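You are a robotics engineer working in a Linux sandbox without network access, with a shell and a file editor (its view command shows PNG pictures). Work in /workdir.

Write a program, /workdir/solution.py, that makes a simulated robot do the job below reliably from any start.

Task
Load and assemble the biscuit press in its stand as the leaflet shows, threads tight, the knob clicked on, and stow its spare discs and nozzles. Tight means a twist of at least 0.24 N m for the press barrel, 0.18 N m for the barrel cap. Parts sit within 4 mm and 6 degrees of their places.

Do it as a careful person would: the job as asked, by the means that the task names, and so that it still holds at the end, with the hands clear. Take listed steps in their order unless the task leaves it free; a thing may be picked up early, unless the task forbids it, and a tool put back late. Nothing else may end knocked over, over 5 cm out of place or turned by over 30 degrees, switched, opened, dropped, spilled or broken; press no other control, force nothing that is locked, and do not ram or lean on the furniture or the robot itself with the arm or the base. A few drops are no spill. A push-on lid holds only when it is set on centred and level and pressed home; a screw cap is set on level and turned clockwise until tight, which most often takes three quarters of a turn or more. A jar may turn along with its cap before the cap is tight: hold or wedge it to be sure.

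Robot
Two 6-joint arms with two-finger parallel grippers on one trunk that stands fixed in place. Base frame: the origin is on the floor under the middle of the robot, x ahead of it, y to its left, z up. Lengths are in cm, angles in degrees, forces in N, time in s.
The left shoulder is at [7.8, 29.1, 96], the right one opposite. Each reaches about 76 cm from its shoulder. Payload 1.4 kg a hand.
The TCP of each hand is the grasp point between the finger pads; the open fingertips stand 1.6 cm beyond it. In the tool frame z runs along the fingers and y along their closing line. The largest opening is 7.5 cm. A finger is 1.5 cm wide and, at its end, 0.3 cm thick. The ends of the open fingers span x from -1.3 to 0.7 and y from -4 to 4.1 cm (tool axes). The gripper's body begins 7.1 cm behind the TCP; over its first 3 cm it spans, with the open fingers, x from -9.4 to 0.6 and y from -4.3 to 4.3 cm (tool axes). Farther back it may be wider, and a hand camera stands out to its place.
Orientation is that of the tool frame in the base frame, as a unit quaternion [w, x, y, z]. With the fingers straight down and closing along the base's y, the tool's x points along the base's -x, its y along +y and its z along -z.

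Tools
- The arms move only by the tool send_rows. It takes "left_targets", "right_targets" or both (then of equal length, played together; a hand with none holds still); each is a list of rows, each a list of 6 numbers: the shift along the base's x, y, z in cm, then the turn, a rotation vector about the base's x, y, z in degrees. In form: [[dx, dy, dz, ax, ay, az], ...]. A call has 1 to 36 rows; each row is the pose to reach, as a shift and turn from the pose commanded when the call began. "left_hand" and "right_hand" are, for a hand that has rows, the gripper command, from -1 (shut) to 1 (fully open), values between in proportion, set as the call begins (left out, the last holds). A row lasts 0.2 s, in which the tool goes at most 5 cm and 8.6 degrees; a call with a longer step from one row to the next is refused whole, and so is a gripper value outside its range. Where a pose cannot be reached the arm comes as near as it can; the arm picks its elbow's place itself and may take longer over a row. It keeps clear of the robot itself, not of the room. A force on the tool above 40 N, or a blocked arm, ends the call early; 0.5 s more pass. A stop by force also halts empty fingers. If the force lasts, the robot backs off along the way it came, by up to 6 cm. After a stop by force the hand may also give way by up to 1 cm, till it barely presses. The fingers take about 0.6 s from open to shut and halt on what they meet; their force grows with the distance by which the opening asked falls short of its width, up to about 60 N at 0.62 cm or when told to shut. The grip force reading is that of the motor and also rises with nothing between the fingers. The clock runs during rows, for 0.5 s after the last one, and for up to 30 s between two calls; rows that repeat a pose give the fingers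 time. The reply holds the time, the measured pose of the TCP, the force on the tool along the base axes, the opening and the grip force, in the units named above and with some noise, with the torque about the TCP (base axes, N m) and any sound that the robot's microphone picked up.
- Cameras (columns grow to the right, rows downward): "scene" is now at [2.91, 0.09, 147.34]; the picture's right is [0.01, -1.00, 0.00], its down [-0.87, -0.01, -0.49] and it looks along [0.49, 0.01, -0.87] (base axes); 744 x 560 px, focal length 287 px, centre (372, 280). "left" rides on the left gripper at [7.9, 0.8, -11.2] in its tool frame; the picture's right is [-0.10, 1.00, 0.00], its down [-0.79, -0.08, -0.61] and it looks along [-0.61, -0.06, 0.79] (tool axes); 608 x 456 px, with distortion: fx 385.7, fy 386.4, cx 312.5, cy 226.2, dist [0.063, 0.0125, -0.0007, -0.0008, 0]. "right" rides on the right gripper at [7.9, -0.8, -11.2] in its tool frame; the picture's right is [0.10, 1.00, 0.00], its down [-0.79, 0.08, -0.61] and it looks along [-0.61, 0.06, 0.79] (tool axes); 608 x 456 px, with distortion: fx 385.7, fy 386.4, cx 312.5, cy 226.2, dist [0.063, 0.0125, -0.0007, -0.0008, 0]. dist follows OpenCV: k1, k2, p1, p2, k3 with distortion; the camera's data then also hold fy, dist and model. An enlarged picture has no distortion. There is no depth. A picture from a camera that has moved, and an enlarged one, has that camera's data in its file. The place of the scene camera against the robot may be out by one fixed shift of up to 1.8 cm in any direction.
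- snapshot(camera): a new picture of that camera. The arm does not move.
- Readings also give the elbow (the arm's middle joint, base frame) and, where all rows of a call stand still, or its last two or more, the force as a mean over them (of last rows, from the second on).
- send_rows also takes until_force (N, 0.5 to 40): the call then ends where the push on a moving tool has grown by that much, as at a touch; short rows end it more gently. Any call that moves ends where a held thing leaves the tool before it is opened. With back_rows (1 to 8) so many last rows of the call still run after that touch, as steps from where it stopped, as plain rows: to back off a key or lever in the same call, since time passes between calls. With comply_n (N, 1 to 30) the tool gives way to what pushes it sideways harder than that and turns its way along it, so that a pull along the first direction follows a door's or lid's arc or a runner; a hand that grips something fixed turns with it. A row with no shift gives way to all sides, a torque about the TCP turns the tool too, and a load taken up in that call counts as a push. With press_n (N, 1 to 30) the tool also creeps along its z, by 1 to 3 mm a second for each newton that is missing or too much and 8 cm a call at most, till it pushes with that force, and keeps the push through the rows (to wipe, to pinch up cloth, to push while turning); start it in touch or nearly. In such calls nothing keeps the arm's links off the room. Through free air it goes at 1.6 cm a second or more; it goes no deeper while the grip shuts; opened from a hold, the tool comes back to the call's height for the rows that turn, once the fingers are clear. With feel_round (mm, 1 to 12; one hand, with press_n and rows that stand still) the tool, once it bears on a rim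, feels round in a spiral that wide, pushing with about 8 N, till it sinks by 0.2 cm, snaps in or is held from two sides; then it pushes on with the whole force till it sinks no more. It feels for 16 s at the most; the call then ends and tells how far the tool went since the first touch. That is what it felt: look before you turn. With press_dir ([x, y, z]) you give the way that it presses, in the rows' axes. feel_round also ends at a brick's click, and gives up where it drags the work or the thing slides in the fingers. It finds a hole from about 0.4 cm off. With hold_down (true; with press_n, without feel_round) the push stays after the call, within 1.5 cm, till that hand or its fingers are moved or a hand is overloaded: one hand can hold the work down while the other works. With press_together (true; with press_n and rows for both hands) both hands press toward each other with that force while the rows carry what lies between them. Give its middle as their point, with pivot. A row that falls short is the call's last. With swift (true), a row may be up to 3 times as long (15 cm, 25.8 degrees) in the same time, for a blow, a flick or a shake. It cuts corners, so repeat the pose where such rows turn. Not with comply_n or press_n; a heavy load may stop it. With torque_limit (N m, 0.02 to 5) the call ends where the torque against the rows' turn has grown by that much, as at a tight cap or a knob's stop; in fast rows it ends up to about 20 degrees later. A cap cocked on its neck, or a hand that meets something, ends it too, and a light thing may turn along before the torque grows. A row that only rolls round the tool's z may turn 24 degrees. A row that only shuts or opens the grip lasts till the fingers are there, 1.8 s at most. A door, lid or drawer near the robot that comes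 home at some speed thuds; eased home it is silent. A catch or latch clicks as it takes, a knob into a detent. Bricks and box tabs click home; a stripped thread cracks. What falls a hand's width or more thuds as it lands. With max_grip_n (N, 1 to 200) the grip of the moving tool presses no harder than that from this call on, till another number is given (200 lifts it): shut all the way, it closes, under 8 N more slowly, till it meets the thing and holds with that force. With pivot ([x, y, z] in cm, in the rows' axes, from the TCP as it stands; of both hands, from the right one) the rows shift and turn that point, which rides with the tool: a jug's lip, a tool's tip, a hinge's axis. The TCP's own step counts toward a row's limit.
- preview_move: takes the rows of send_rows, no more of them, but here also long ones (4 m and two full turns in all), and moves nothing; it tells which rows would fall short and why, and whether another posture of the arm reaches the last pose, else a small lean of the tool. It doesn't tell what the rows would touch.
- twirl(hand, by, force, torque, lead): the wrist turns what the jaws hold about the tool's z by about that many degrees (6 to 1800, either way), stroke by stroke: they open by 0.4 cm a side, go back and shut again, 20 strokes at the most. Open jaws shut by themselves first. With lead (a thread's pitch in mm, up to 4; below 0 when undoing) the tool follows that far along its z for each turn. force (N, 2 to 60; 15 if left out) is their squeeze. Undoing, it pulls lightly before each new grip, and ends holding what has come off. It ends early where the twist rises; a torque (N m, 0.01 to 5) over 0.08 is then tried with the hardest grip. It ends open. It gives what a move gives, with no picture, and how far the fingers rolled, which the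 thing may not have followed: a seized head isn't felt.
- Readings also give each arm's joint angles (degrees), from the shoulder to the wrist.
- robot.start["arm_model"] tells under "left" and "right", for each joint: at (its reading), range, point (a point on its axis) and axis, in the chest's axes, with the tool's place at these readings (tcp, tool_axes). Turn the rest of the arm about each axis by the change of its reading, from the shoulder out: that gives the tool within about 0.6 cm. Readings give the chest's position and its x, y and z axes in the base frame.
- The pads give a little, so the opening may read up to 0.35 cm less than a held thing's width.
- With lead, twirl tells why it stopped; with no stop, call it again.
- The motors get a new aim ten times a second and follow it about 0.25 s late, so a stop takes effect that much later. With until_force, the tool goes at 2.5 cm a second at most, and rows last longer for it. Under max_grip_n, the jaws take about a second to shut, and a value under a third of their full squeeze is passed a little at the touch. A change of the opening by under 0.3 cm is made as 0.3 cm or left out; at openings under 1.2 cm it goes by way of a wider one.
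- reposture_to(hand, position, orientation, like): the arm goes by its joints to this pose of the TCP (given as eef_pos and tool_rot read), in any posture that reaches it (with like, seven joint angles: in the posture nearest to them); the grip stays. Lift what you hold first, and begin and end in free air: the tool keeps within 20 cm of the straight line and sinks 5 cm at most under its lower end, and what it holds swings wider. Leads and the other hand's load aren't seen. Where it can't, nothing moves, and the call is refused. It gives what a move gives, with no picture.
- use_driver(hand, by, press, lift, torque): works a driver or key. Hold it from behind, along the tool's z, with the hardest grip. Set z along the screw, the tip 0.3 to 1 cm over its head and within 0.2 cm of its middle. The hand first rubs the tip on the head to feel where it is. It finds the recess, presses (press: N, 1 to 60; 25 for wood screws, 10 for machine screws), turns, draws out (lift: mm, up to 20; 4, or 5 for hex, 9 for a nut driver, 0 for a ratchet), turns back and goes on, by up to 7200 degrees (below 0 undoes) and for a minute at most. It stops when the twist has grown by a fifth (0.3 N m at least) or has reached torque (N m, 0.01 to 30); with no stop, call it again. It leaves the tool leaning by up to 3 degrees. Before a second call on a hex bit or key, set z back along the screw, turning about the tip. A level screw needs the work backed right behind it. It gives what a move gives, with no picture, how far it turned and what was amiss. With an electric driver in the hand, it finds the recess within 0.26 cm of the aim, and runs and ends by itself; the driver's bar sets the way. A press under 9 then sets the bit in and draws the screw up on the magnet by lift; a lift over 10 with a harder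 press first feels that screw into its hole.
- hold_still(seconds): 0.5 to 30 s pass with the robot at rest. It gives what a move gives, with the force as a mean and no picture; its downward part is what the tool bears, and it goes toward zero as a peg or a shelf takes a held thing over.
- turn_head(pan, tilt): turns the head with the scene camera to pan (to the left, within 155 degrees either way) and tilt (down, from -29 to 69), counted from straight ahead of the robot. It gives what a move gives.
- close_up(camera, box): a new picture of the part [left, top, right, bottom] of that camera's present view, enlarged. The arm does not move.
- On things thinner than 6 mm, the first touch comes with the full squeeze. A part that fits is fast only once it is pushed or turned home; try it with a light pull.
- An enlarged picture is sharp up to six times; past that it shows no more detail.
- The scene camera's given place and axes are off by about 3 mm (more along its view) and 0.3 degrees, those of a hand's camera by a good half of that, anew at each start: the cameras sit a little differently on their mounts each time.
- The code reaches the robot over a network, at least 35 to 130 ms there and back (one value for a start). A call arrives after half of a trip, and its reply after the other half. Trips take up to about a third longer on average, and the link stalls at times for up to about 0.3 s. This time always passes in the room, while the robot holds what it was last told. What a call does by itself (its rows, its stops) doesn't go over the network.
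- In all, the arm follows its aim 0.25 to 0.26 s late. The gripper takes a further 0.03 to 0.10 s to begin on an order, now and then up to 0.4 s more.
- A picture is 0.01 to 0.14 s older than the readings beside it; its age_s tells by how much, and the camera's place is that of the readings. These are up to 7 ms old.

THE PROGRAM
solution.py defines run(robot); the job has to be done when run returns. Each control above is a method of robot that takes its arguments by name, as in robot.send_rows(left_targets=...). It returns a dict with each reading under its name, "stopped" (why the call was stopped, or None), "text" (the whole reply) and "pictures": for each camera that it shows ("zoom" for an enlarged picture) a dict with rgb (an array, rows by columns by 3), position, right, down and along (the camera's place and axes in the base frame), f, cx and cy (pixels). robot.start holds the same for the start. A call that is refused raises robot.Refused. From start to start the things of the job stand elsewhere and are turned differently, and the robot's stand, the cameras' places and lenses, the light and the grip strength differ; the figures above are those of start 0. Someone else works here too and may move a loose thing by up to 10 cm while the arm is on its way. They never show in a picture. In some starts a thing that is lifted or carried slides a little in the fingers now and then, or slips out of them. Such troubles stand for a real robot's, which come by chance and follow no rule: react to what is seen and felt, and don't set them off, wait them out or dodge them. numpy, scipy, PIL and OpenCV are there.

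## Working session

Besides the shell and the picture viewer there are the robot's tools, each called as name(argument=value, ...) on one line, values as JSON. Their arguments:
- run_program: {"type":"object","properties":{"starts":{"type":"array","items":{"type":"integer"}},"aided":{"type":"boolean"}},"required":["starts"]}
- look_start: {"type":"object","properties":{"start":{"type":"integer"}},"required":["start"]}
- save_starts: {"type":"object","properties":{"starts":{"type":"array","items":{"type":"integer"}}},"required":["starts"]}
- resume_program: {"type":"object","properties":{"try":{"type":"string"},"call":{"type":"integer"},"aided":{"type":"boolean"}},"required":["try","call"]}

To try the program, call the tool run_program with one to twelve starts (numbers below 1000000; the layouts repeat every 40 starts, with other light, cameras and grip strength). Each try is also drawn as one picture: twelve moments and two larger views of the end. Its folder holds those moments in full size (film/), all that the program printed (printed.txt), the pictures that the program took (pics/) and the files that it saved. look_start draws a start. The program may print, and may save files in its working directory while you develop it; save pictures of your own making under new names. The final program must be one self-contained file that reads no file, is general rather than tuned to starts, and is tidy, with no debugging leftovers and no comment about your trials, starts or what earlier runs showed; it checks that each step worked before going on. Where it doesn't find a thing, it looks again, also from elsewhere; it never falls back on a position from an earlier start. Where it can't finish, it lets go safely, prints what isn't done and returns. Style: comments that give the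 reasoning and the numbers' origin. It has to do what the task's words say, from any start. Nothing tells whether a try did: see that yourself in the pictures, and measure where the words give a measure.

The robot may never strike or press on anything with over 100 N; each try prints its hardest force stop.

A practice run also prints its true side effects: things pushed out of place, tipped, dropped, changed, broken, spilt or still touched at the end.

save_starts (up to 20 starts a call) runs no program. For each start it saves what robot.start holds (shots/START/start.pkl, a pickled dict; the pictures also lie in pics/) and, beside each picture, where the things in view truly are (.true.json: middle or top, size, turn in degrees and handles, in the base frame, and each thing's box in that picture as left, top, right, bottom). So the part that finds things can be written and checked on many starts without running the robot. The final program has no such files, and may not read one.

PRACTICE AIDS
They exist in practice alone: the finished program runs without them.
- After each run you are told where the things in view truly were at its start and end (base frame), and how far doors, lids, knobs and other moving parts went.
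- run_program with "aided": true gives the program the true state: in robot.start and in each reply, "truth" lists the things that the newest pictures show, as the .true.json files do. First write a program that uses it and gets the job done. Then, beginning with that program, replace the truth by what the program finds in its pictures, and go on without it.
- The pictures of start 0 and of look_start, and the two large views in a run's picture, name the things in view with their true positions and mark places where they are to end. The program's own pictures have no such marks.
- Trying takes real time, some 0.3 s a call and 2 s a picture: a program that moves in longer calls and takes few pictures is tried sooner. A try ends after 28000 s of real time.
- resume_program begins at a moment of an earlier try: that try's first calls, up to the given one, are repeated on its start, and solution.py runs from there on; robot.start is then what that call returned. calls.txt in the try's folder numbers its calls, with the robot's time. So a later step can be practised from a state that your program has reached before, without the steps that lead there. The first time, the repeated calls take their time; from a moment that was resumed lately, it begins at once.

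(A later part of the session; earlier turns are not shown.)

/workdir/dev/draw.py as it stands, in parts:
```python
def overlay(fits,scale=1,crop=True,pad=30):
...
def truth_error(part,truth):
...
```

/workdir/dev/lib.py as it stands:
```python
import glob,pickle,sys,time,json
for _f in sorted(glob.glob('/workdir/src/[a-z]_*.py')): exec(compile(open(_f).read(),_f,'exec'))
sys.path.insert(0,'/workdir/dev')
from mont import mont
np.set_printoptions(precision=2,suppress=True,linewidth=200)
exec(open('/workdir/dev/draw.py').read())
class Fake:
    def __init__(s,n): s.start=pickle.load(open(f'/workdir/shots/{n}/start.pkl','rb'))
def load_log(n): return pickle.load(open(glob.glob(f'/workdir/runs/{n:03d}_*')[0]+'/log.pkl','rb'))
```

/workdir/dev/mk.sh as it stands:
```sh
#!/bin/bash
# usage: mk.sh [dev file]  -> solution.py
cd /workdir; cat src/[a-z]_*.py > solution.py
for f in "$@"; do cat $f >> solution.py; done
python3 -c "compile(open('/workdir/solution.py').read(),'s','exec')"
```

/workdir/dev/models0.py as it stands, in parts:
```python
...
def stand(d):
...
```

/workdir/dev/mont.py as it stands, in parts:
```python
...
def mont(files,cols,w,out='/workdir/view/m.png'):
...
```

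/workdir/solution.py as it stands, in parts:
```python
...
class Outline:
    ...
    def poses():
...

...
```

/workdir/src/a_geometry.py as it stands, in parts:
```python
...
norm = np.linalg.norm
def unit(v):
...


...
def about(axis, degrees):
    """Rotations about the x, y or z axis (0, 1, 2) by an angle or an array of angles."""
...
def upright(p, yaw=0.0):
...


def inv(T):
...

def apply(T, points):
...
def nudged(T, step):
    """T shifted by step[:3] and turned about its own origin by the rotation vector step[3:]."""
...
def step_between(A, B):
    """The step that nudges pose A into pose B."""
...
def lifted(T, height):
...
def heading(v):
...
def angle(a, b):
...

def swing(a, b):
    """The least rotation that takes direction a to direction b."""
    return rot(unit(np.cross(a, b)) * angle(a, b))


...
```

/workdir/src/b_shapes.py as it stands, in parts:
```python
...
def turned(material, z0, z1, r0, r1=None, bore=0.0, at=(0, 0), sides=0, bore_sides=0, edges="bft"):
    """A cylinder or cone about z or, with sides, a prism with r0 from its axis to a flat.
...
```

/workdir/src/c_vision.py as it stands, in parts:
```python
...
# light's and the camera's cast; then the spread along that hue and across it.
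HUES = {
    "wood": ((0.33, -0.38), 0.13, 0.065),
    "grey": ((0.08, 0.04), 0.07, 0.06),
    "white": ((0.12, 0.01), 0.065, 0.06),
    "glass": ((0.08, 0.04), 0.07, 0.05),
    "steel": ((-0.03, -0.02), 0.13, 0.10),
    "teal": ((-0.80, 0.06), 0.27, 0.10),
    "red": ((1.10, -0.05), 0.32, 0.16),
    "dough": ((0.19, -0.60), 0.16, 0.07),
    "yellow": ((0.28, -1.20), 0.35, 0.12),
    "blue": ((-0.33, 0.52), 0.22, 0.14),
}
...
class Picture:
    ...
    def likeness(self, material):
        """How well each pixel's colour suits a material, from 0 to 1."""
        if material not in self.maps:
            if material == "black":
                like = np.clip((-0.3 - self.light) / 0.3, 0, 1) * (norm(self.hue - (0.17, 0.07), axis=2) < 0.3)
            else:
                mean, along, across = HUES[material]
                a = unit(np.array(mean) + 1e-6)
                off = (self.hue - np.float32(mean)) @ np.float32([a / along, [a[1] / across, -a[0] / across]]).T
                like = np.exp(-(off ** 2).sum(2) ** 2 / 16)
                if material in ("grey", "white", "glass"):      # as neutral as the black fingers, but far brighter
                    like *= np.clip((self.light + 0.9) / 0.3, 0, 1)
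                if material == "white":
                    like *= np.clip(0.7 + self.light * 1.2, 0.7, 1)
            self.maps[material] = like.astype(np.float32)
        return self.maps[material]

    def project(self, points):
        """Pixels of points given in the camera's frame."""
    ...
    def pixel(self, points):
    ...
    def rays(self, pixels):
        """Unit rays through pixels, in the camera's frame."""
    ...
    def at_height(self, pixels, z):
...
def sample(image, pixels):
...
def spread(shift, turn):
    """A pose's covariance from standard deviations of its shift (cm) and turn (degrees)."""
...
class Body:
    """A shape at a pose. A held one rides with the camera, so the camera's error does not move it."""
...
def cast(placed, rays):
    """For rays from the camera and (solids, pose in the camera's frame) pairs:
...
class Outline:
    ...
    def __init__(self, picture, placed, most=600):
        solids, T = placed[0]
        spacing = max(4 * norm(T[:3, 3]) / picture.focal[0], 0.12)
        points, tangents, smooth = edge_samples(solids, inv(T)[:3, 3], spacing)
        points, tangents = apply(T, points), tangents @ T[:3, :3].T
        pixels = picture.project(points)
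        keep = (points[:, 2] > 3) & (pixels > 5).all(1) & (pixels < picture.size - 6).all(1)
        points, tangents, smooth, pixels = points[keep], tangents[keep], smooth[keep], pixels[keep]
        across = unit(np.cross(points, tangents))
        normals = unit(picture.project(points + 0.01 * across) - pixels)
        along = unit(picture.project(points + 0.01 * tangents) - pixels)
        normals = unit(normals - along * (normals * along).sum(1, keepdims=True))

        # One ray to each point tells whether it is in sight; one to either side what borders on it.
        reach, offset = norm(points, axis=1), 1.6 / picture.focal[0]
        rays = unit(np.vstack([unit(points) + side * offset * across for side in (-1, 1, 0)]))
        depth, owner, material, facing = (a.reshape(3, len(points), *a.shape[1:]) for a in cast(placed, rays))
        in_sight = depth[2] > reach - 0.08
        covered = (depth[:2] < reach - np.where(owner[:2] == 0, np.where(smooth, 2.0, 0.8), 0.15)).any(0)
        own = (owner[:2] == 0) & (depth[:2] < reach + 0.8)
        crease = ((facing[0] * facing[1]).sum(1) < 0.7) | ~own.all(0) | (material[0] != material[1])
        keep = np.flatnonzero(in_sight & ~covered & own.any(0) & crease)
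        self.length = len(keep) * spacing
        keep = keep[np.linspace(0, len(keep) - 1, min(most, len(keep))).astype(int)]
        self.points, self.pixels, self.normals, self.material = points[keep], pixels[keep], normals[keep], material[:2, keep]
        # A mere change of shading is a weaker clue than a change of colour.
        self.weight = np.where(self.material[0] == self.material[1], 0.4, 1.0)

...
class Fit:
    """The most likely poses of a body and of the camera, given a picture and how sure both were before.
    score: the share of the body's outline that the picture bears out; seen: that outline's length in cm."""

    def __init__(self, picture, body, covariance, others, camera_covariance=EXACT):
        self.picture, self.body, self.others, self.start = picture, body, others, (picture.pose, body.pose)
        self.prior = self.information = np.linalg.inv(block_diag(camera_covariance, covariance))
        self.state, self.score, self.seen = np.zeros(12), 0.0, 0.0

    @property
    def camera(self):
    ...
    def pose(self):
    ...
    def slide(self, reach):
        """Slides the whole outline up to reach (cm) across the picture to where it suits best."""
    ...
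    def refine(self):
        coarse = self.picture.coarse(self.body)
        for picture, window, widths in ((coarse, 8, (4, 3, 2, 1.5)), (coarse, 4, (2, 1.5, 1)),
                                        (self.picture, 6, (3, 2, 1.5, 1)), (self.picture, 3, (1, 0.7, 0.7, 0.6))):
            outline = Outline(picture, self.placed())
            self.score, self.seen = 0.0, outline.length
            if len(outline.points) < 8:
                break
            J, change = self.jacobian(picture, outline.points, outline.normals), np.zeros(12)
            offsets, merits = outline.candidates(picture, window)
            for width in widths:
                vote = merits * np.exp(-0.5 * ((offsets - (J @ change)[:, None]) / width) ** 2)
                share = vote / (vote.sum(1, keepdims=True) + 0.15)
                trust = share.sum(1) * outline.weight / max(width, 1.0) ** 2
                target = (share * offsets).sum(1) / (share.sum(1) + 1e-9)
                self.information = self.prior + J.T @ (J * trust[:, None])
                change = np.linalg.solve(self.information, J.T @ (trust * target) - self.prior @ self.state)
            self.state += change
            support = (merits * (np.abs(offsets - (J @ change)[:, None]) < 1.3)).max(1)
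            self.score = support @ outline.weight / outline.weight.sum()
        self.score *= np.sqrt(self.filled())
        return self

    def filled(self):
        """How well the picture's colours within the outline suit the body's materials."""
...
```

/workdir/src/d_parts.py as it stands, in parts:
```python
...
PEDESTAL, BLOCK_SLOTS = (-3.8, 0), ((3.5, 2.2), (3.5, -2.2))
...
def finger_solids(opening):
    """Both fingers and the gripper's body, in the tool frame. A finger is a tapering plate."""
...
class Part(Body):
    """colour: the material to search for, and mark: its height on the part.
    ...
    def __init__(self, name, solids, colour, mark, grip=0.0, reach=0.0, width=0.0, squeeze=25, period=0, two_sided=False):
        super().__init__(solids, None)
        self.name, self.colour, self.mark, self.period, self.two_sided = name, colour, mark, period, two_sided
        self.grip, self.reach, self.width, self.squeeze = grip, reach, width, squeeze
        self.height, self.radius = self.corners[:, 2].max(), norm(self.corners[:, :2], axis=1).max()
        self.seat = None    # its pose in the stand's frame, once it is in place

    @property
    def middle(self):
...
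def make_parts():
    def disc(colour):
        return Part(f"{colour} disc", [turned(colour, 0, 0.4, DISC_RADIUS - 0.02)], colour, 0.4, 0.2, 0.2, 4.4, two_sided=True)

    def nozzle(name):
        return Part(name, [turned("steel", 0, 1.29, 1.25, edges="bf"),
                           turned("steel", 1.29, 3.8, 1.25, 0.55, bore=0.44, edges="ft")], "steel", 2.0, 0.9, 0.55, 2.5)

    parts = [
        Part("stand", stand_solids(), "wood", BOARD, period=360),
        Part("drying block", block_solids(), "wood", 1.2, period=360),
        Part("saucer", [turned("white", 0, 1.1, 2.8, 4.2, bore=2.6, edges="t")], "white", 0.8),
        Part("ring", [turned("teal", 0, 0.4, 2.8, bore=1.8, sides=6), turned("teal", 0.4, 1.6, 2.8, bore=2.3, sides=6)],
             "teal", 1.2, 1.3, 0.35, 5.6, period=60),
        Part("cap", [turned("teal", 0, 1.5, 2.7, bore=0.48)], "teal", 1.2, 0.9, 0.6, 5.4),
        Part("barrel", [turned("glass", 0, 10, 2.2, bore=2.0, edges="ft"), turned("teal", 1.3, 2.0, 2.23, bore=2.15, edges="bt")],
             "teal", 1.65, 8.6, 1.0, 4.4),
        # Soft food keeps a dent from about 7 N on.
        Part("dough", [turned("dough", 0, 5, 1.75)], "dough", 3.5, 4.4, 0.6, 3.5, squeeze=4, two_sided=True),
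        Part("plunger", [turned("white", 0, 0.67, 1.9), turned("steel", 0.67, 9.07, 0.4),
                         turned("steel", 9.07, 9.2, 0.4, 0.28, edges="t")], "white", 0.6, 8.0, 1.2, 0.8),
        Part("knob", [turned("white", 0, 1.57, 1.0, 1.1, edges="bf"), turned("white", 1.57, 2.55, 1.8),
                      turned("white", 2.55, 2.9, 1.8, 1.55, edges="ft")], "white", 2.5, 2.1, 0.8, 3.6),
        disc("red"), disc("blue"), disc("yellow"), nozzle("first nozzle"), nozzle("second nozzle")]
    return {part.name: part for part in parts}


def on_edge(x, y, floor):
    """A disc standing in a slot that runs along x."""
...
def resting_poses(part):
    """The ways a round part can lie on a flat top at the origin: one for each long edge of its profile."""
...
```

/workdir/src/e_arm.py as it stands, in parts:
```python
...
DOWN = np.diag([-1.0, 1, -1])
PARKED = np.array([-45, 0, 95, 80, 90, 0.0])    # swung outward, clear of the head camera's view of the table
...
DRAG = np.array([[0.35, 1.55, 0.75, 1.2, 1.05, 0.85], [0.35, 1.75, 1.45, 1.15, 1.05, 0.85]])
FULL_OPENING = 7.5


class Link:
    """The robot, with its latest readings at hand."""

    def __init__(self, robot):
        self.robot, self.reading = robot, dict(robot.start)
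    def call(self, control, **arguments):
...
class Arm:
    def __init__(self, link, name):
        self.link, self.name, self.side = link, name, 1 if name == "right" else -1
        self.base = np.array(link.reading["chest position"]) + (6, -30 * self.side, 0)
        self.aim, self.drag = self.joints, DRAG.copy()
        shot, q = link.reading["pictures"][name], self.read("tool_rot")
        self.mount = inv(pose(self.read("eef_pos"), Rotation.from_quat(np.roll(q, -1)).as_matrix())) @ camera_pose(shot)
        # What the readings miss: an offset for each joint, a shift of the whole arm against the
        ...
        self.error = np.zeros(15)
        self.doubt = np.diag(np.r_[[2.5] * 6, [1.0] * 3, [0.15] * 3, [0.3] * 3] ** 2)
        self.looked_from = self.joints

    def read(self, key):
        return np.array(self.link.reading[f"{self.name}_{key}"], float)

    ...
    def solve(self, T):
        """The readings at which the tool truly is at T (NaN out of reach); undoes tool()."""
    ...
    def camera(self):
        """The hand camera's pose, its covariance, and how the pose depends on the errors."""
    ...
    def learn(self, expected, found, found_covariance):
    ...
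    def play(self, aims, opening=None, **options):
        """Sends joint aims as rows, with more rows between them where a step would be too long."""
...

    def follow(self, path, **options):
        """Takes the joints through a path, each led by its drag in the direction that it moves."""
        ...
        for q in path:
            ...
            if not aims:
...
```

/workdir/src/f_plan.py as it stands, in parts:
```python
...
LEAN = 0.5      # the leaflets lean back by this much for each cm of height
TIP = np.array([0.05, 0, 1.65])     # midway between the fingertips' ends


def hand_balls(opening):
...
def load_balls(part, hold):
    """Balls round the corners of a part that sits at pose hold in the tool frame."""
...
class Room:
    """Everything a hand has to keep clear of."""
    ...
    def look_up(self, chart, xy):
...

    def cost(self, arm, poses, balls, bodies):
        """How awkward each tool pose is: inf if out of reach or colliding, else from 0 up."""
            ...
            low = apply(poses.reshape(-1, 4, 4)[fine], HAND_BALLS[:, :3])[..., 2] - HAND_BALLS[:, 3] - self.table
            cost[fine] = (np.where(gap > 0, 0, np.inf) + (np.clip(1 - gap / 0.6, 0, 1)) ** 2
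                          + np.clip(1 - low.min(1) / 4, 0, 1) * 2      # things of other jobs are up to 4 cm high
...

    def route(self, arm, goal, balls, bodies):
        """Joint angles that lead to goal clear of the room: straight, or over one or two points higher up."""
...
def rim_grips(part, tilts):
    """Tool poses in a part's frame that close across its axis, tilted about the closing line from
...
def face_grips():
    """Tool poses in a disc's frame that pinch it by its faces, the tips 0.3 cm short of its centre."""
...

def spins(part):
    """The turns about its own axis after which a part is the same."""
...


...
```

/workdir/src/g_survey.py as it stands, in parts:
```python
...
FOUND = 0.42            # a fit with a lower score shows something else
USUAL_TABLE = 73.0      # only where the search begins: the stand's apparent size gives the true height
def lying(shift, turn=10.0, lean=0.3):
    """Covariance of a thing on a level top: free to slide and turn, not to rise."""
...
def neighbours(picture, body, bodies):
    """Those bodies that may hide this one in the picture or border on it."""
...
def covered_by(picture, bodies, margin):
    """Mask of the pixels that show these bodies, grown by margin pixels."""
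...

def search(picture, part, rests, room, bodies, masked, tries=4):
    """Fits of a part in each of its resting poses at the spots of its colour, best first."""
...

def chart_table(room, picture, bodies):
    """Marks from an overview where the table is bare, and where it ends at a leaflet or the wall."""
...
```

View /workdir/view/m.png

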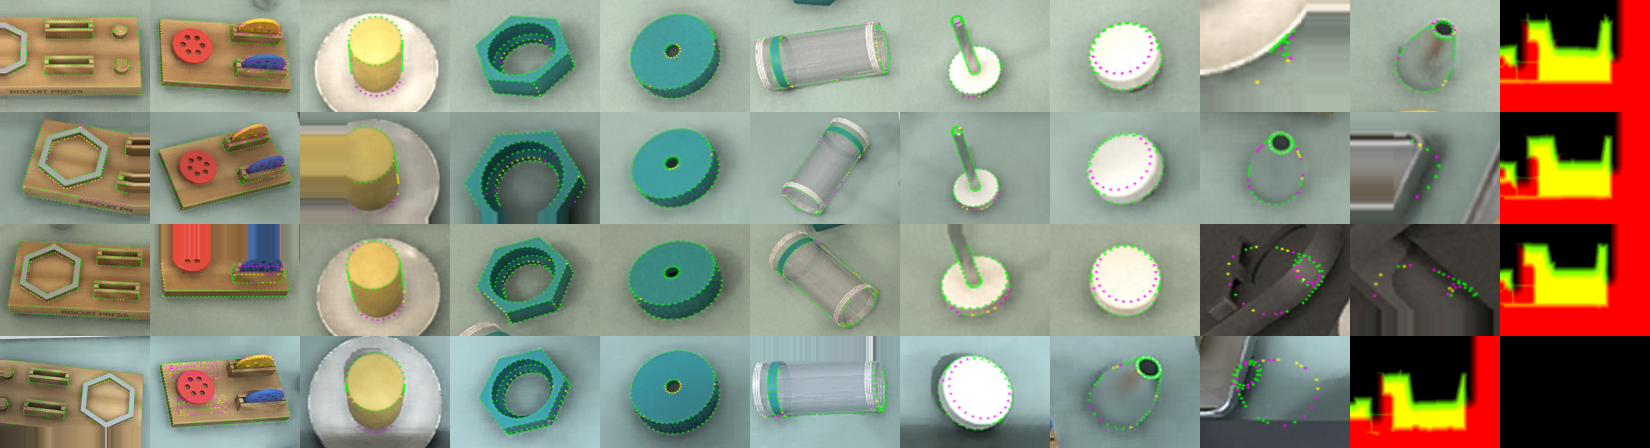

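```bash
cd /workdir && python3 - <<'E'
s=open('src/c_vision.py').read()
s=s.replace('''HUES = {
    "wood": ((0.33, -0.38), 0.13, 0.065),
    "grey": ((0.08, 0.04), 0.07, 0.06),
    "white": ((0.12, 0.01), 0.065, 0.06),''','''HUES = {
    "table": ((0.0, 0.0), 0.05, 0.05),
    "wood": ((0.33, -0.34), 0.13, 0.065),
    "grey": ((0.09, 0.04), 0.07, 0.06),
    "white": ((0.12, 0.01), 0.065, 0.06),''')
s=s.replace('''    "steel": ((-0.03, -0.02), 0.13, 0.10),
    "teal": ((-0.80, 0.06), 0.27, 0.10),''','''    "steel": ((0.02, 0.0), 0.13, 0.10),
    "teal": ((-0.76, 0.06), 0.27, 0.10),''')
s=s.replace('"dough": ((0.19, -0.60), 0.16, 0.07)','"dough": ((0.22, -0.52), 0.16, 0.07)').replace('"yellow": ((0.28, -1.20), 0.35, 0.12)','"yellow": ((0.32, -1.20), 0.35, 0.12)').replace('"blue": ((-0.33, 0.52), 0.22, 0.14)','"blue": ((-0.26, 0.5), 0.22, 0.14)')
s=s.replace('''                if material in ("grey", "white", "glass"):      # as neutral as the black fingers, but far brighter
                    like *= np.clip((self.light + 0.9) / 0.3, 0, 1)''','''                if norm(mean) < 0.2:        # as neutral as the black fingers, but far brighter
                    like *= np.clip((self.light + (1.3 if material == "steel" else 0.9)) / 0.3, 0, 1)''')
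s=s.replace('''        points, tangents, smooth, pixels = points[keep]''','''        self.framed = keep.mean()
        points, tangents, smooth, pixels = points[keep]''')
s=s.replace('''    score: the share of the body's outline that the picture bears out; seen: that outline's length in cm."""''','''    score: the share of the body's visible outline that the picture bears out; seen: that outline's length in cm;
    framed: the share of the body that lies within the picture."""''')
s=s.replace("self.state, self.score, self.seen = np.zeros(12), 0.0, 0.0","self.state, self.score, self.seen, self.framed = np.zeros(12), 0.0, 0.0, 0.0")
s=s.replace("self.score, self.seen = 0.0, outline.length","self.score, self.seen, self.framed = 0.0, outline.length, outline.framed")
old=s[s.index("        self.score *= np.sqrt(self.filled())"):]
new='''        self.score *= np.sqrt(self.colour_share(0))
        return self

    def colour_share(self, index):
        """How well the colours suit the body within its outline (index 0), or bare table around it (index -1)."""
        placed = self.placed()
        pixels = self.picture.project(apply(placed[0][1], self.body.corners))
        margin = 0.2 * np.ptp(pixels, axis=0) * (index < 0)
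        low, high = np.clip([pixels.min(0) - margin, pixels.max(0) + margin], 0, self.picture.size - 1)
        grid = np.stack(np.meshgrid(*np.linspace(low, high, 22).T), -1).reshape(-1, 2)
        _, owner, material, _ = cast(placed, self.picture.rays(grid))
        like = [sample(self.picture.likeness(m or "table"), grid[None, (owner == index) & (material == m)])[0]
                for m in set(material[owner == index]) - {"glass"}]
        return np.concatenate(like).mean() if like else 0.5
'''
s=s.replace(old,new)
open('src/c_vision.py','w').write(s)

s=open('src/d_parts.py').read()
s=s.replace('''        return Part(name, [turned("steel", 0, 1.29, 1.25, edges="bf"),
                           turned("steel", 1.29, 3.8, 1.25, 0.55, bore=0.44, edges="ft")], "steel", 2.0, 0.9, 0.55, 2.5)''','''        return Part(name, [turned("steel", 0, 1.29, 1.25, edges="bf"), turned("steel", 1.29, 3.8, 1.25, 0.55, bore=0.44, edges="ft"),
                           turned("black", 3.7, 3.78, 0.44, edges="")], "steel", 2.6, 0.9, 0.55, 2.5)''')
open('src/d_parts.py','w').write(s)

s=open('src/g_survey.py').read()
old=s[s.index("def search("):s.index("def chart_table")]
new='''def search(picture, part, rests, room, bodies, tries=4):
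    """Fits of a part in each of its resting poses at the spots of its colour."""
    columns, rows = np.meshgrid(*[np.arange(0, n, 4) for n in picture.size])
    grid = np.stack([columns, rows], -1)
    ground = picture.at_height(grid, room.table + 0.7 * part.mark).reshape(*rows.shape, 3)
    taken = covered_by(picture, [b for b in bodies if b.held or b.colour == part.colour or part.colour == "steel"], 3)
    free = (room.look_up(room.backdrop, ground[..., :2]) > 0) & ~taken[rows, columns]
    size = min(part.radius, 4.5) * picture.focal[0] / 4 / np.median(norm(ground - picture.pose[:3, 3], axis=2))
    heat = picture.likeness(part.colour)
    if part.colour == "steel":      # it mirrors the table, so only its edges amid bare table give it away
        amid = cv2.blur(picture.likeness("table"), (int(20 * size) + 1,) * 2)
        heat = heat * np.clip(np.hypot(*np.gradient(picture.light)) * 25 - 0.4, 0, 1) * amid ** 2
    if part.colour == "white":
        heat = heat * np.clip(picture.light * 5 - 0.4, 0, 1)
    heat, fits = cv2.GaussianBlur(cv2.blur(heat, (4, 4))[rows, columns] * free, (0, 0), 0.75 * size), []
    for _ in range(tries):
        peak = np.unravel_index(heat.argmax(), heat.shape)
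        if heat[peak] < 0.02:
            break
        heat[norm(grid - grid[peak], axis=2) < 4 * 1.8 * size] = 0
        trials = []
        for rest in rests:
            level = abs(rest[2, 2]) > 0.999
            spot = picture.at_height(grid[peak], room.table + apply(rest, Z * part.mark)[2])[0]
            for yaw in np.arange(0, max(part.period, 1) if level else 360, 10 if level else 15):
                body = Body(part.solids, upright((*spot[:2], room.table), yaw) @ rest)
                trials.append(Fit(picture, body, lying(3, 10, 0.3 if level else 3), neighbours(picture, body, bodies))
                              .slide(min(0.6 * part.radius, 2.2) + 0.6))
        fits += [fit.refine() for fit in sorted(trials, key=lambda f: -f.score)[:3] if fit.score > 0.2]
    return fits


def merit(fit):
    """How surely a fit shows a part: well borne out, wholly in view, and amid bare table."""
    in_view = fit.framed ** 2 * min(fit.seen / (2 * np.ptp(fit.body.corners, axis=0).max()), 1)
    return fit.score * in_view * min(0.4 + fit.colour_share(-1), 1)


'''
s=s.replace(old,new)
open('src/g_survey.py','w').write(s)
E
cat > src/h_world.py <<'E'


class Failure(Exception):
    """A step did not work out."""


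class World:
    """What is known of the room, and the looks and free moves that keep it up to date."""

    def __init__(self, robot):
        self.link, self.parts = Link(robot), make_parts()
        self.arms = [Arm(self.link, name) for name in ("left", "right")]
        self.room, self.stand, self.hues = Room(self.parts), self.parts["stand"], {}

    def picture(self, camera, box=None):
        if box is None:
            shot = self.link.call("snapshot", camera=camera)["pictures"][camera]
        else:
            shot = self.link.call("close_up", camera=camera, box=[float(edge) for edge in box])["pictures"]["zoom"]
        picture = Picture(shot, self.hues.get(camera))
        self.hues.setdefault(camera, picture.table_hue)
        return picture

    # -- the head camera --

    def enlarged(self, centre, half):
        """The head camera's close-up of the table within half (cm, along x and y) of a point."""
        view = self.overview
        corners = view.pixel([(centre[0] + i * half[0], centre[1] + j * half[1], self.room.table) for i in (-1, 1) for j in (-1, 1)])
        size = np.minimum(max(np.ptp(corners, axis=0) / (4, 3)) * np.array([4, 3]), view.size)
        low = np.clip((corners.min(0) + corners.max(0) - size) / 2, 0, view.size - size)
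        return self.picture("scene", [*low, *(low + size)])

    def tiles(self):
        """Close-ups of all that the arms can reach: 15 to 75 cm ahead and some 50 cm to either side."""
        return [self.enlarged((x, y), (21, 31)) for x in (33, 58) for y in (-20, 26)]

    def spot(self, pictures, part, rests, others=()):
        """Searches pictures for a part. Returns the best fit if that is good enough to take its pose from."""
        bodies = self.room.bodies(part) + list(others)
        best = max((fit for picture in pictures for fit in search(picture, part, rests, self.room, bodies)), key=merit, default=None)
        if best and merit(best) > FOUND:
            part.pose = best.pose
            return best
        return None

    def spot_discs(self, picture):
        """The discs start on the drying block: one flat on its pedestal, two on edge in its slots."""
        rack = self.parts["drying block"]
        places = [pose((*PEDESTAL, 2.2))] + [on_edge(*slot, 1.2) for slot in BLOCK_SLOTS]
        discs = [part for part in self.parts.values() if part.name.endswith("disc")]

        def fits(turn):
            turned_rack = Body(rack.solids, rack.pose @ upright((0, 0, 0), turn))
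            return turned_rack.pose, [max((Fit(picture, Body(disc.solids, turned_rack.pose @ place), lying(0.4, 2, 2), [turned_rack])
                                           .slide(0.8).refine() for place in places), key=lambda f: f.score) for disc in discs]

        rack.pose, found = max(fits(0), fits(180), key=lambda option: sum(fit.score for fit in option[1]))
        for disc, fit in zip(discs, found):
            disc.pose = fit.pose if fit.score > FOUND else None

    def spot_missing(self, pictures, others=()):
        """Searches for all things not yet found, lying as they are laid out for the job."""
        for part in self.parts.values():
            if part.pose is None and part.laid_out is not None:
                fit = self.spot(pictures, part, [part.laid_out], others)
                if fit and part.name == "drying block":
                    self.spot_discs(fit.picture)
                if fit and part.name == "dough":
                    self.parts["saucer"].pose = part.pose @ inv(part.laid_out)

    def survey(self):
        """Finds the table and the parts with the head camera, the arms swung out of its way."""
        room = self.room
        self.link.call("turn_head", pan=0, tilt=58)
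        self.overview, room.table = self.picture("scene"), USUAL_TABLE
        chart_table(room, self.overview, [])
        tiles = self.tiles()
        fit = self.spot(tiles, self.stand, [pose()])
        if not fit:
            raise Failure("the stand is not in sight")
        fit = Fit(fit.picture, self.stand, spread(3, (0.2, 0.2, 3)), []).refine()
        self.stand.pose, room.table = upright(fit.pose[:3, 3], heading(fit.pose[:3, 0])), fit.pose[2, 3]
        self.spot_missing(tiles)
        chart_table(room, self.overview, room.bodies())
E
python3 - <<'E'
s=open('/workdir/src/d_parts.py').read()
s=s.replace('''        self.seat = None    # its pose in the stand's frame, once it is in place
''','''        self.laid_out = pose()      # how it lies on the table at the start
        self.seat = None            # its pose in the stand's frame, once it is in place
''')
s=s.replace('''    return {part.name: part for part in parts}
''','''    parts = {part.name: part for part in parts}
    parts["barrel"].laid_out, parts["dough"].laid_out = resting_poses(parts["barrel"])[1], pose(0.4 * Z)
    for name in ("saucer", "red disc", "blue disc", "yellow disc"):     # found by way of the dough and the drying block
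        parts[name].laid_out = None
    return parts
''')
open('/workdir/src/d_parts.py','w').write(s)
E
cat > dev/an14.py <<'E'
exec(open('dev/lib.py').read())
class Replay:
    def __init__(s,n):
        s.start=Fake(n).start; s.S=pickle.load(open(sorted(glob.glob(f'/workdir/runs/*_start{n}/survey.pkl'))[-1],'rb'))
        s.truth=sum([x.get('truth',[]) for x in s.S],[]); s.k=0
        for j in glob.glob(f'/workdir/shots/{n}/pics/*.true.json'):
            d=json.load(open(j)); s.truth+=d if isinstance(d,list) else [v for v in d.values() if isinstance(v,list)][0]
    def turn_head(s,**k): return {}
    def snapshot(s,**k): return s.S[0]
    def close_up(s,**k): s.k+=1; return s.S[s.k]
ims=[]
_spot=World.spot
def spot(self,pics,part,*a):
    f=_spot(self,pics,part,*a); F[part.name]=f; return f
World.spot=spot
for n in map(int,sys.argv[1:]):
    r=Replay(n); w=World(r); t0=time.time(); F={}
    w.survey(); off=truth_error(w.stand,r.truth)
    print(n,f'{time.time()-t0:.0f}s z{w.room.table:.1f}',' '.join((f"{k[:3]}:"+(f"{merit(F[k]):.2f}" if k in F else '')+f"/{norm((truth_error(p,r.truth)-off)[:2]):.1f}") if p.pose is not None else f'{k[:4]}:NONE' for k,p in w.parts.items() if k!='saucer'),flush=True)
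    if len(sys.argv)<6:
        ims+=[overlay([f],2,pad=12) for f in F.values() if f]
        ims.append(np.dstack([np.clip(w.room.backdrop*25,0,255),np.clip(w.room.bare*50,0,255),w.room.bare*0]).astype(np.uint8)[::-1,::-1])
if ims: mont(ims[:44],11 if len(ims)>22 else 6,120 if len(ims)>22 else 200)
E
python3 dev/an14.py 0 1 2 3
```

```text
0 17s z73.4 sta:0.57/0.0 dry:0.59/0.1 rin:0.89/0.1 cap:0.85/0.2 bar:0.70/0.1 dou:0.55/0.1 plu:0.75/0.2 kno:0.55/0.1 red:/0.1 blu:/0.1 yel:/0.1 fir:0.68/0.1 sec:0.67/0.1
1 17s z73.8 sta:0.74/0.0 dry:0.58/0.2 rin:0.76/0.2 cap:0.89/0.1 bar:0.63/0.3 dou:0.49/0.1 plu:0.75/0.1 kno:0.58/0.1 red:/0.1 blu:/0.2 yel:/0.1 fir:0.60/0.1 sec:0.56/0.1
2 17s z74.2 sta:0.54/0.0 dry:0.55/nan rin:0.86/0.1 cap:0.93/0.1 bar:0.71/0.0 dou:0.56/0.0 plu:0.71/0.2 kno:0.55/0.1 red:/0.1 blu:/0.2 yel:/0.2 fir:0.67/0.2 seco:NONE
3 16s z73.3 sta:0.80/0.0 dry:0.48/0.0 rin:0.84/0.1 cap:0.85/0.1 bar:0.71/0.1 dou:0.42/0.0 plun:NONE kno:0.58/0.1 red:/0.1 blu:/0.2 yel:/0.2 fir:0.75/0.1 sec:0.72/0.1
```

```bash
cd /workdir && python3 - <<'E'
s=open('src/e_arm.py').read()
s=s.replace('''        self.looked_from = self.joints

    def read(''','''        self.looked_from = self.joints
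        self.load, self.hold = None, None       # the part in the hand, and its pose in the tool frame

    def read(''')
old=s[s.index("    def follow(self"):]
new='''    def follow(self, path, free=True, **options):
        """Takes the joints through a path, each led by its drag in the direction that it moves.
        Where the way is free, what the joints miss at its end corrects the drag for the next move."""
        aims, at, way = [], self.joints, np.zeros(6)
        for q in path:
            moving = np.abs(q - at) > 0.06
            way = np.where(moving, np.sign(q - at), way)
            lead = np.where(way == 0, self.rest(np.zeros(6)), self.lead(way))
            if not aims:
                aims.append(at + lead)
            at = np.where(moving, q, at)
            aims.append(at + lead)
        reply = self.play(aims + [aims[-1]] * 2 + [self.rest(at)], **options)
        if free:
            short = np.clip((at - self.joints) * way, -0.4, 0.4)
            self.drag = np.clip(self.drag + 0.6 * short * np.array([way > 0, way < 0]), 0.4 * DRAG, 1.3 * DRAG + 0.3)
        return reply

    def line(self, T, pitch=1.5, **options):
        """Takes the tool straight to T, by pitch (cm) a row."""
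        start = self.tool()
        step = step_between(start, T)
        count = int(max(norm(step[:3]) / pitch, norm(step[3:]) / 5)) + 1
        path = self.solve(np.array([nudged(start, step * (k + 1) / count) for k in range(count)]))
        if np.isnan(path).any():
            raise Failure(f"the {self.name} arm cannot reach that far")
        return self.follow(path, **options)

    def by_wrist(self, q, point, goal):
        """q with the two wrist joints changed so that a point of the tool comes over goal."""
        def place(joints):
            return apply(self.tool(joints), point)[:2]
        J = np.array([place(q + e) - place(q) for e in np.eye(6)[3:5]]).T
        return q + np.r_[0, 0, 0, np.linalg.solve(J.T @ J + 0.002 * np.eye(2), J.T @ (goal[:2] - place(q))), 0]

    def settle(self, T, point=TIP, tolerance=0.06):
        """Creeps up on T until a point of the tool is within tolerance. The big joints move in jerks
        of a millimetre or two, so the last bit is left to the wrist."""
        goal = apply(T, point)
        for _ in range(7):
            miss = goal - apply(self.tool(), point)
            if norm(miss[:2]) > 0.3 or abs(miss[2]) > 2 * tolerance or norm(step_between(self.tool(), T)[3:]) > 1.2:
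                self.line(T)
            elif norm(miss[:2]) > tolerance:
                self.follow([self.by_wrist(self.joints, point, goal)])
            else:
                break

    def set_fingers(self, opening, force=200):
        self.play([self.aim] * (7 if opening == 0 else 3), opening, max_grip_n=force)
'''
s=s.replace(old,new)
s=s.replace("FULL_OPENING = 7.5\n","FULL_OPENING = 7.5\nTIP = np.array([0.05, 0, 1.65])     # midway between the fingertips' ends, in the tool frame\n\n\nclass Failure(Exception):\n    \"\"\"A step did not work out.\"\"\"\n")
open('src/e_arm.py','w').write(s)
s=open('src/f_plan.py').read()
s=s.replace("TIP = np.array([0.05, 0, 1.65])     # midway between the fingertips' ends\n","")
s=s.replace("    def cost(self, arm, poses, balls, bodies):","    def cost(self, arm, poses, balls, bodies, margin=0.6):").replace("1 - gap / 0.6","1 - gap / margin")
open('src/f_plan.py','w').write(s)
s=open('src/h_world.py').read()
s=s.replace('''

class Failure(Exception):
    """A step did not work out."""

''','\n',1)
s=s.replace('''        room = self.room
        self.link.call("turn_head"''','''        room = self.room
        for arm in self.arms:
            arm.follow(np.linspace(arm.joints, PARKED, 4)[1:])
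        self.link.call("turn_head"''')
s+='''
    # -- free moves --

    def balls(self, arm):
        hand = hand_balls(arm.opening)
        return np.vstack([hand, load_balls(arm.load, arm.hold)]) if arm.load else hand

    def go(self, arm, q):
        path = None if np.isnan(q).any() else self.room.route(arm, q, self.balls(arm), self.room.bodies())
        if path is None:
            raise Failure(f"no clear way for the {arm.name} arm")
        if arm.follow(path)["stopped"]:
            raise Failure(f"the {arm.name} arm was stopped on its way")

    def park(self, arm):
        if np.abs(arm.joints - PARKED).max() > 3:
            self.go(arm, PARKED)

    def bring(self, arm, T):
        """Takes a hand to T, the other arm out of the way first."""
        self.park(self.arms[arm is self.arms[0]])
        self.go(arm, arm.solve(T))

    # -- the hand cameras --

    def in_view(self, arm):
        """All that a hand's camera may see, its own fingers and their load included."""
        if arm.load:
            arm.load.pose = arm.tool() @ arm.hold
        hand = Body(finger_solids(arm.opening), arm.tool(), held=True)
        return self.room.bodies() + [hand] + [arm.load] * bool(arm.load)

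    def sight(self, arm, picture, part, covariance, reach):
        """Fits a part that stands in the room, and corrects both its pose and the arm's errors by that."""
        expected = arm.camera()
        picture.pose = expected[0]
        fit = Fit(picture, part, covariance, neighbours(picture, part, self.in_view(arm)), expected[1]).slide(reach).refine()
        if fit.score < FOUND or fit.seen < min(2 * part.radius, 8):
            return False
        arm.learn(expected, fit.camera, fit.camera_covariance)
        picture.pose = arm.tool() @ arm.mount
        part.pose = picture.pose @ inv(fit.camera) @ fit.pose
        return True

    def sight_stand(self, arm, picture, shift=0.1, reach=1.0):
        found = self.sight(arm, picture, self.stand, spread((shift, shift, 0.01), (0.01, 0.01, 4 * shift)), reach)
        self.stand.pose = upright((*self.stand.pose[:2, 3], self.room.table), heading(self.stand.pose[:3, 0]))
        for part in self.parts.values():
            if part.seat is not None:
                part.pose = self.stand.pose @ part.seat
        return found

    def sight_load(self, arm, picture):
        """Measures how the load sits in the hand. It can slide and pivot between the pads, but hardly across them."""
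        picture.pose, axes = arm.tool() @ arm.mount, block_diag(*[arm.tool()[:3, :3]] * 2)
        others = neighbours(picture, arm.load, self.in_view(arm))
        fit = Fit(picture, arm.load, axes @ spread((0.3, 0.2, 0.15), (1, 3, 2)) @ axes.T, others).slide(0.6).refine()
        if fit.score > FOUND:
            arm.hold, arm.load.pose = inv(arm.tool()) @ fit.pose, fit.pose
        return fit.score > FOUND

    def viewpoints(self, arm, point, distance):
        """Tool poses from which the hand's camera has a point in its sights, and what each costs."""
        R = (about(2, np.arange(0, 360, 15))[:, None] @ about(1, np.array([-30, -15, 0, 15, 30])) @ DOWN).reshape(-1, 3, 3)
        sights = arm.mount[:3, 3] + distance * unit(np.array([-0.45, 0, 0.9]))      # between the fingers, ahead of their tips
        tools = pose(point - R @ sights, R)
        steep = angle_from_down(R @ unit(sights - arm.mount[:3, 3]))
        return tools, self.room.cost(arm, tools, hand_balls(FULL_OPENING), self.room.bodies(), 5) * 3 + ((steep - 25) / 20) ** 2

    def calibrate(self, arm):
        """Looks at the stand from two postures, which shows most of what the joint readings miss."""
        tools, costs = self.viewpoints(arm, self.stand.middle, 30)
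        seen = 0
        for _ in range(5):
            best = costs.argmin()
            if np.isfinite(costs[best]) and seen < 2:
                self.bring(arm, tools[best])
                seen += self.sight_stand(arm, self.picture(arm.name), 0.02, 1.5 if seen else 6)
                costs = costs + np.array([4 * np.exp(-(norm(step_between(tools[best], T)[3:]) / 50) ** 2) for T in tools])
        arm.calibrated = seen > 0
'''
open('src/h_world.py','w').write(s)
s=open('src/a_geometry.py').read()
s=s.replace('''def swing(''','''def angle_from_down(directions):
    return np.degrees(np.arccos(np.clip(-directions[..., 2], -1, 1)))


def swing(''')
open('src/a_geometry.py','w').write(s)
s=open('src/e_arm.py').read()
s=s.replace("        self.load, self.hold = None, None ","        self.calibrated = False\n        self.load, self.hold = None, None ")
open('src/e_arm.py','w').write(s)
E
cat > src/i_handle.py <<'E'

# ---------------------------------------------------------------------------
# Handling: picking a part up, and setting it down or into its place.
# ---------------------------------------------------------------------------

HOVER = 4.0     # a hand stops this far above its work to look


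class Grasp:
    """One way to move a part: the arm, the tool's pose in the part's frame, the opening that the part
    asks for, and the part's pose where it is let go."""

    def __init__(self, arm, grip, width, target, cost):
        self.arm, self.grip, self.width, self.target, self.cost = arm, grip, width, target, cost


class Handler(World):
    def grip_costs(self, arm, poses, grips, opening, rise, bodies):
        """What each grip costs on a part at each pose, there and on the way up from there."""
        tools, balls = poses[:, None] @ grips, hand_balls(opening)
        costs = self.room.cost(arm, tools, balls, bodies)
        for height in (1.5, rise):
            fine = np.isfinite(costs)
            if fine.any():
                costs[fine] += 0.4 * self.room.cost(arm, lifted(tools[fine], height), balls, bodies)
        return costs

    def plan(self, part, targets, rise, by_faces=False, target_costs=0.0):
        """The best grasp that takes a part from where it is to one of the targets, or None.
        The part's symmetry leaves the hand's direction free at either end, so each is chosen by itself."""
        grips, costs = face_grips() if by_faces else rim_grips(part, np.arange(-75, 76, 7.5))
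        width, alike = part.height if by_faces else part.width, likenesses(part)
        sources, ends = part.pose @ alike, (np.array(targets)[:, None] @ alike).reshape(-1, 4, 4)
        best = None
        for arm in self.arms:
            take = self.grip_costs(arm, sources, grips, min(width + 2, FULL_OPENING), HOVER + 1, self.room.bodies())
            usable = np.isfinite(take).any(0)
            if not usable.any():
                continue
            put = self.grip_costs(arm, ends, grips[usable], width + 0.8, rise, self.room.bodies(part))
            put += np.repeat(np.broadcast_to(target_costs, len(targets)), len(alike))[:, None]
            total = costs[usable] + take[:, usable].min(0) + put.min(0)
            k = total.argmin()
            if np.isfinite(total[k]) and (best is None or total[k] < best.cost):
                turn = alike[take[:, usable][:, k].argmin()]
                best = Grasp(arm, turn @ grips[usable][k], width, ends[put[:, k].argmin()] @ inv(turn), total[k])
        return best

    def sight_loose(self, arm, part, shift, reach):
        """Fits a part that stands free; whatever it stands on is taken to have moved with it."""
        before = part.pose
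        if not self.sight(arm, self.picture(arm.name), part, lying(shift, 8, 0.3 if part.tilt < 5 else 2), reach):
            return False
        return True

    def pick(self, part, grasp):
        arm = grasp.arm
        if not arm.calibrated:
            self.calibrate(arm)
        arm.set_fingers(min(grasp.width + 2, FULL_OPENING))
        self.bring(arm, lifted(part.pose @ grasp.grip, HOVER + 1))
        if not self.sight_loose(arm, part, 1.0, 2.5):
            raise Failure(f"the {part.name} is not where it was")
        arm.settle(lifted(part.pose @ grasp.grip, 2.5), tolerance=0.15)
        arm.line(part.pose @ grasp.grip, 0.6)
        self.sight_loose(arm, part, 0.3, 0.8)
        arm.settle(part.pose @ grasp.grip, tolerance=0.06)
        arm.set_fingers(0, part.squeeze)
        if not -0.5 < arm.opening - grasp.width < 0.3:
            raise Failure(f"the fingers did not close on the {part.name}")
        # The pads centre the part between them.
        arm.hold = inv(arm.tool()) @ part.pose
        arm.hold[1, 3] -= apply(arm.hold, Z * part.grip)[1]
        arm.load, part.held, part.seat = part, True, None
        arm.line(lifted(arm.tool(), HOVER), 0.8)

    def release(self, arm, opening, rise):
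        part = arm.load
        part.pose, part.held, arm.load = arm.tool() @ arm.hold, False, None
        arm.set_fingers(min(opening, FULL_OPENING), part.squeeze)
        arm.line(lifted(arm.tool(), rise), 0.8)

    def lower(self, arm, target, search=0.25):
        """Lowers the load to the pose target in short steps, each aimed afresh at the target's axis.
        Where it hangs on a rim, the aim wanders outward in a spiral. Tells whether it got there."""
        tool, foot = target @ inv(arm.hold), apply(arm.hold, np.zeros(3))
        stuck, lowest = 0, np.inf
        while 0.035 * (stuck - 2) < search:
            height = apply(arm.tool(), foot)[2] - target[2, 3]
            if height < 0.06:
                return True
            stuck, lowest = (0, height) if height < lowest - 0.12 else (stuck + 1, lowest)
            wander = about(2, 100 * stuck) @ X * 0.035 * max(stuck - 2, 0)
            arm.line(pose(wander + Z * max(height - 0.35, -0.2)) @ tool, 0.2, free=False)
        return False

    def aim(self, arm, seat, height, receiver):
        """Holds the load over its seat at a height, correcting by what the hand's camera sees of both."""
        part = arm.load
        for look in range(4):
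            picture = self.picture(arm.name)
            if not self.sight_stand(arm, picture):
                raise Failure("the stand is not where it was")
            if receiver and self.sight(arm, picture, receiver, spread((0.1, 0.1, 0.03), (0.3, 0.3, 1)), 0.4):
                seat = pose(np.r_[(inv(self.stand.pose) @ receiver.pose)[:2, 3], seat[2, 3]], seat[:3, :3])
            if not self.sight_load(arm, picture):
                raise Failure(f"the {part.name} is not in the hand as it was")
            target = self.stand.pose @ seat
            miss = part.pose[:3, 3] - lifted(target, height)[:3, 3]
            arm.settle(lifted(target, height) @ inv(arm.hold), apply(arm.hold, np.zeros(3)))
            if look and norm(miss) < 0.3:
                break
        return target
E
python3 - <<'E'
s=open('/workdir/src/f_plan.py').read()
old=s[s.index("def spins(part)"):]
new='''def likenesses(part):
    """The turns after which a part is the same: about its axis and, if it is two-sided, end over end."""
    spins = upright((0, 0, 0), np.arange(0, 360, part.period or 10))
    return np.concatenate([spins, spins @ pose(Z * part.height, about(0, 180))]) if part.two_sided else spins
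'''
s=s.replace(old,new)
open('/workdir/src/f_plan.py','w').write(s)
E
cat > dev/dbg.py <<'E'

# ---- development wrappers ----
import pickle,time,os,traceback,sys,glob
exec(open('/workdir/dev/draw.py').read())
np.set_printoptions(precision=2,suppress=True,linewidth=200)
LOGF=open('dbg.txt','w'); CALLS=[0]; W=[None]; FITS=[]
def dbg(*a): print(f'[{CALLS[0]}]',*a,file=LOGF,flush=True)
_call=Link.call
def call(self,control,**k):
    r=_call(self,control,**k)
    if control!='preview_move': CALLS[0]+=1
    if r.get('stopped') or 'sound' in r.get('text','').lower() or 'hear' in r.get('text','').lower(): dbg('TEXT',control,r.get('stopped'),[l for l in r['text'].split('\n') if not l.startswith(('left_','right_','chest','head','t:'))])
    return r
Link.call=call
def wrapfit(name):
    f=getattr(World,name)
    def g(self,arm,picture,*a,**k):
        n=len(FITS); r=f(self,arm,picture,*a,**k)
        ft=max(FITS[n:],key=lambda x:x.score) if FITS[n:] else None
        if ft is not None:
            dbg(' ',name,getattr(ft.body,'name','?'),r,f'sc {ft.score:.2f} seen {ft.seen:.0f} cam',ft.state[:6],'body',ft.state[6:])
            picture.__dict__.setdefault('dbgfits',[]).append(ft)
            cv2.imwrite(f'ov/{CALLS[0]:04d}_{arm.name[0]}.jpg',overlay(picture.dbgfits,1.5,crop=False)[...,::-1])
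        del FITS[:]
        return r
    setattr(World,name,g)
os.makedirs('ov',exist_ok=True)
_refine=Fit.refine
def refine(self):
    _refine(self); FITS.append(self); del FITS[:-40]; return self
Fit.refine=refine
wrapfit('sight'); wrapfit('sight_load')
VERB=[False]
_line=Arm.line
def line(self,T,*a,**k):
    r=_line(self,T,*a,**k)
    if VERB[0]: dbg('   line miss',step_between(self.tool(),T),'F',self.read('contact_force'),'M',self.read('moment'))
    return r
Arm.line=line
_settle=Arm.settle
def settle(self,T,point=TIP,*a,**k):
    c=CALLS[0]; _settle(self,T,point,*a,**k); dbg('  settle',CALLS[0]-c,'calls, miss',apply(T,point)-apply(self.tool(),point),step_between(self.tool(),T)[3:])
Arm.settle=settle
_sf=Arm.set_fingers
def sf(self,o,*a,**k):
    _sf(self,o,*a,**k); dbg('  fingers',o,'->',self.opening,self.read('finger_force'))
Arm.set_fingers=sf
def save(w,tag):
    st=dict(calls=CALLS[0],hues=w.hues,room={k:v for k,v in w.room.__dict__.items() if k!='parts'},overview=(w.overview.shot,w.overview.table_hue),
        parts={n:{k:v for k,v in p.__dict__.items() if k in('pose','seat','held')} for n,p in w.parts.items()},
        arms=[{k:(v.name if k=='load' and v else v) for k,v in a.__dict__.items() if k!='link'} for a in w.arms],
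        extra={k:v for k,v in w.__dict__.items() if isinstance(v,(int,float,set,bool,np.ndarray))})
    pickle.dump(st,open(f'state_{CALLS[0]}.pkl','wb')); dbg('SAVED',tag)
def restore(cls,robot,path):
    st=pickle.load(open(path,'rb'))
    pics=robot.start.get('pictures',{})
    for n in('left','right'): pics.setdefault(n,st['overview'][0])
    robot.start['pictures']=pics
    for k,v in (('chest position',[0.02,-0.02,96.0]),): robot.start.setdefault(k,v)
    w=cls(robot); w.hues=st['hues']; w.room.__dict__.update(st['room']); w.overview=Picture(*st['overview']); CALLS[0]=st['calls']; w.__dict__.update(st['extra'])
    for n,d in st['parts'].items(): w.parts[n].__dict__.update(d)
    for a,d in zip(w.arms,st['arms']):
        a.__dict__.update(d); a.load=w.parts[d['load']] if d['load'] else None
    return w
E
cat > dev/exp6.py <<'E'
def run(robot):
    w=Handler(robot); P=w.parts
    w.survey(); dbg({n:(p.middle.round(1).tolist() if p.pose is not None else None) for n,p in P.items()}); save(w,'survey')
    try:
        for name,seat,entry,recv in (('ring',pose((*SOCKET,BOARD)),0.62,None),('red disc',pose((*SOCKET,BOARD+1.75)),0.0,P['ring'])):
            p=P[name]; t=time.time(); g=w.plan(p,[w.stand.pose@seat],entry+HOVER); dbg(name,g.arm.name,g.cost,'tilt',angle((p.pose@g.grip)[:3,2],-Z),f'{time.time()-t:.1f}s')
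            seat=inv(w.stand.pose)@g.target
            w.pick(p,g); arm=g.arm; dbg('err',arm.error)
            w.bring(arm,lifted(w.stand.pose@seat,entry+2.5)@inv(arm.hold))
            target=w.aim(arm,seat,entry+0.5,recv); save(w,'aimed '+name)
            VERB[0]=True; dbg('lower',w.lower(arm,target)); VERB[0]=False
            w.release(arm,g.width+0.8,HOVER)
            p.seat=inv(w.stand.pose)@p.pose if name=='ring' else pose((*SOCKET,2.6))
            pic=w.picture(arm.name); w.sight_stand(arm,pic); w.sight(arm,pic,p,spread(0.3,3),0.5); dbg('seat',step_between(seat,inv(w.stand.pose)@p.pose)); save(w,name)
    except Exception: dbg(traceback.format_exc())
E
dev/mk.sh dev/dbg.py dev/exp6.py
```

```text
(no output)
```

run_program(starts=[9], aided=true)

```text
start 9: the program ran to its end; ended at 56 s after 24 calls; force stops 0; side effects: press ring is still touched; picture: runs/010_start9/film.png
truly, at the start (base frame, cm): press stand middle [44.6, -1.9, 74.9], turned -80.0 degrees; six-sided end ring middle [29.5, 21.8, 73.8], turned 70.0 degrees; pattern disc middle [42.0, -18.1, 75.4], turned -87.0 degrees; pattern disc middle [44.4, -25.3, 76.4], turned -87.0 degrees; pattern disc middle [40.1, -25.5, 76.4], turned -87.0 degrees; chilled dough roll middle [29.1, 10.0, 75.9], turned 93.0 degrees; plunger middle [47.8, 24.3, 77.6], turned 13.0 degrees; piping nozzle middle [30.6, -7.6, 74.9], turned -70.0 degrees; piping nozzle middle [25.8, -15.2, 74.9], turned 140.0 degrees; press barrel middle [40.6, 19.6, 75.3], turned 91.0 degrees; barrel cap middle [31.3, 34.1, 73.7], turned 106.0 degrees; plunger knob middle [33.6, 0.5, 74.4], turned -49.0 degrees; saucer middle [29.1, 10.0, 73.6], turned 93.0 degrees; drying block middle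 [42.2, -21.9, 74.4], turned -87.0 degrees; pineapple biscuit middle [33.2, 48.6, 74.5], turned 170.0 degrees; pineapple biscuit middle [27.3, 48.6, 74.5], turned -70.0 degrees
truly, at the end (base frame, cm): press stand middle [44.6, -1.9, 74.9], turned -80.0 degrees; six-sided end ring middle [29.5, 21.8, 73.8], turned 70.0 degrees; pattern disc middle [42.0, -18.1, 75.4], turned -87.0 degrees; pattern disc middle [44.4, -25.3, 76.4], turned -87.0 degrees; pattern disc middle [40.1, -25.5, 76.4], turned -87.0 degrees; chilled dough roll middle [29.1, 10.0, 75.9], turned 93.0 degrees; plunger middle [47.8, 24.3, 77.6], turned 13.0 degrees; piping nozzle middle [30.6, -7.6, 74.9], turned -70.0 degrees; piping nozzle middle [25.8, -15.2, 74.9], turned 140.0 degrees; press barrel middle [40.6, 19.6, 75.3], turned 91.0 degrees; barrel cap middle [31.3, 34.1, 73.7], turned 106.0 degrees; plunger knob middle [33.6, 0.5, 74.4], turned -49.0 degrees; saucer middle [29.1, 10.0, 73.6], turned 93.0 degrees; pineapple biscuit middle [27.3, 48.6, 74.5], turned -70.0 degrees; pineapple biscuit middle [33.2, 48.6, 74.5], turned 170.0 degrees; biscuit sheet middle [30.3, 54.5, 73.4], turned -90.0 degrees
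```

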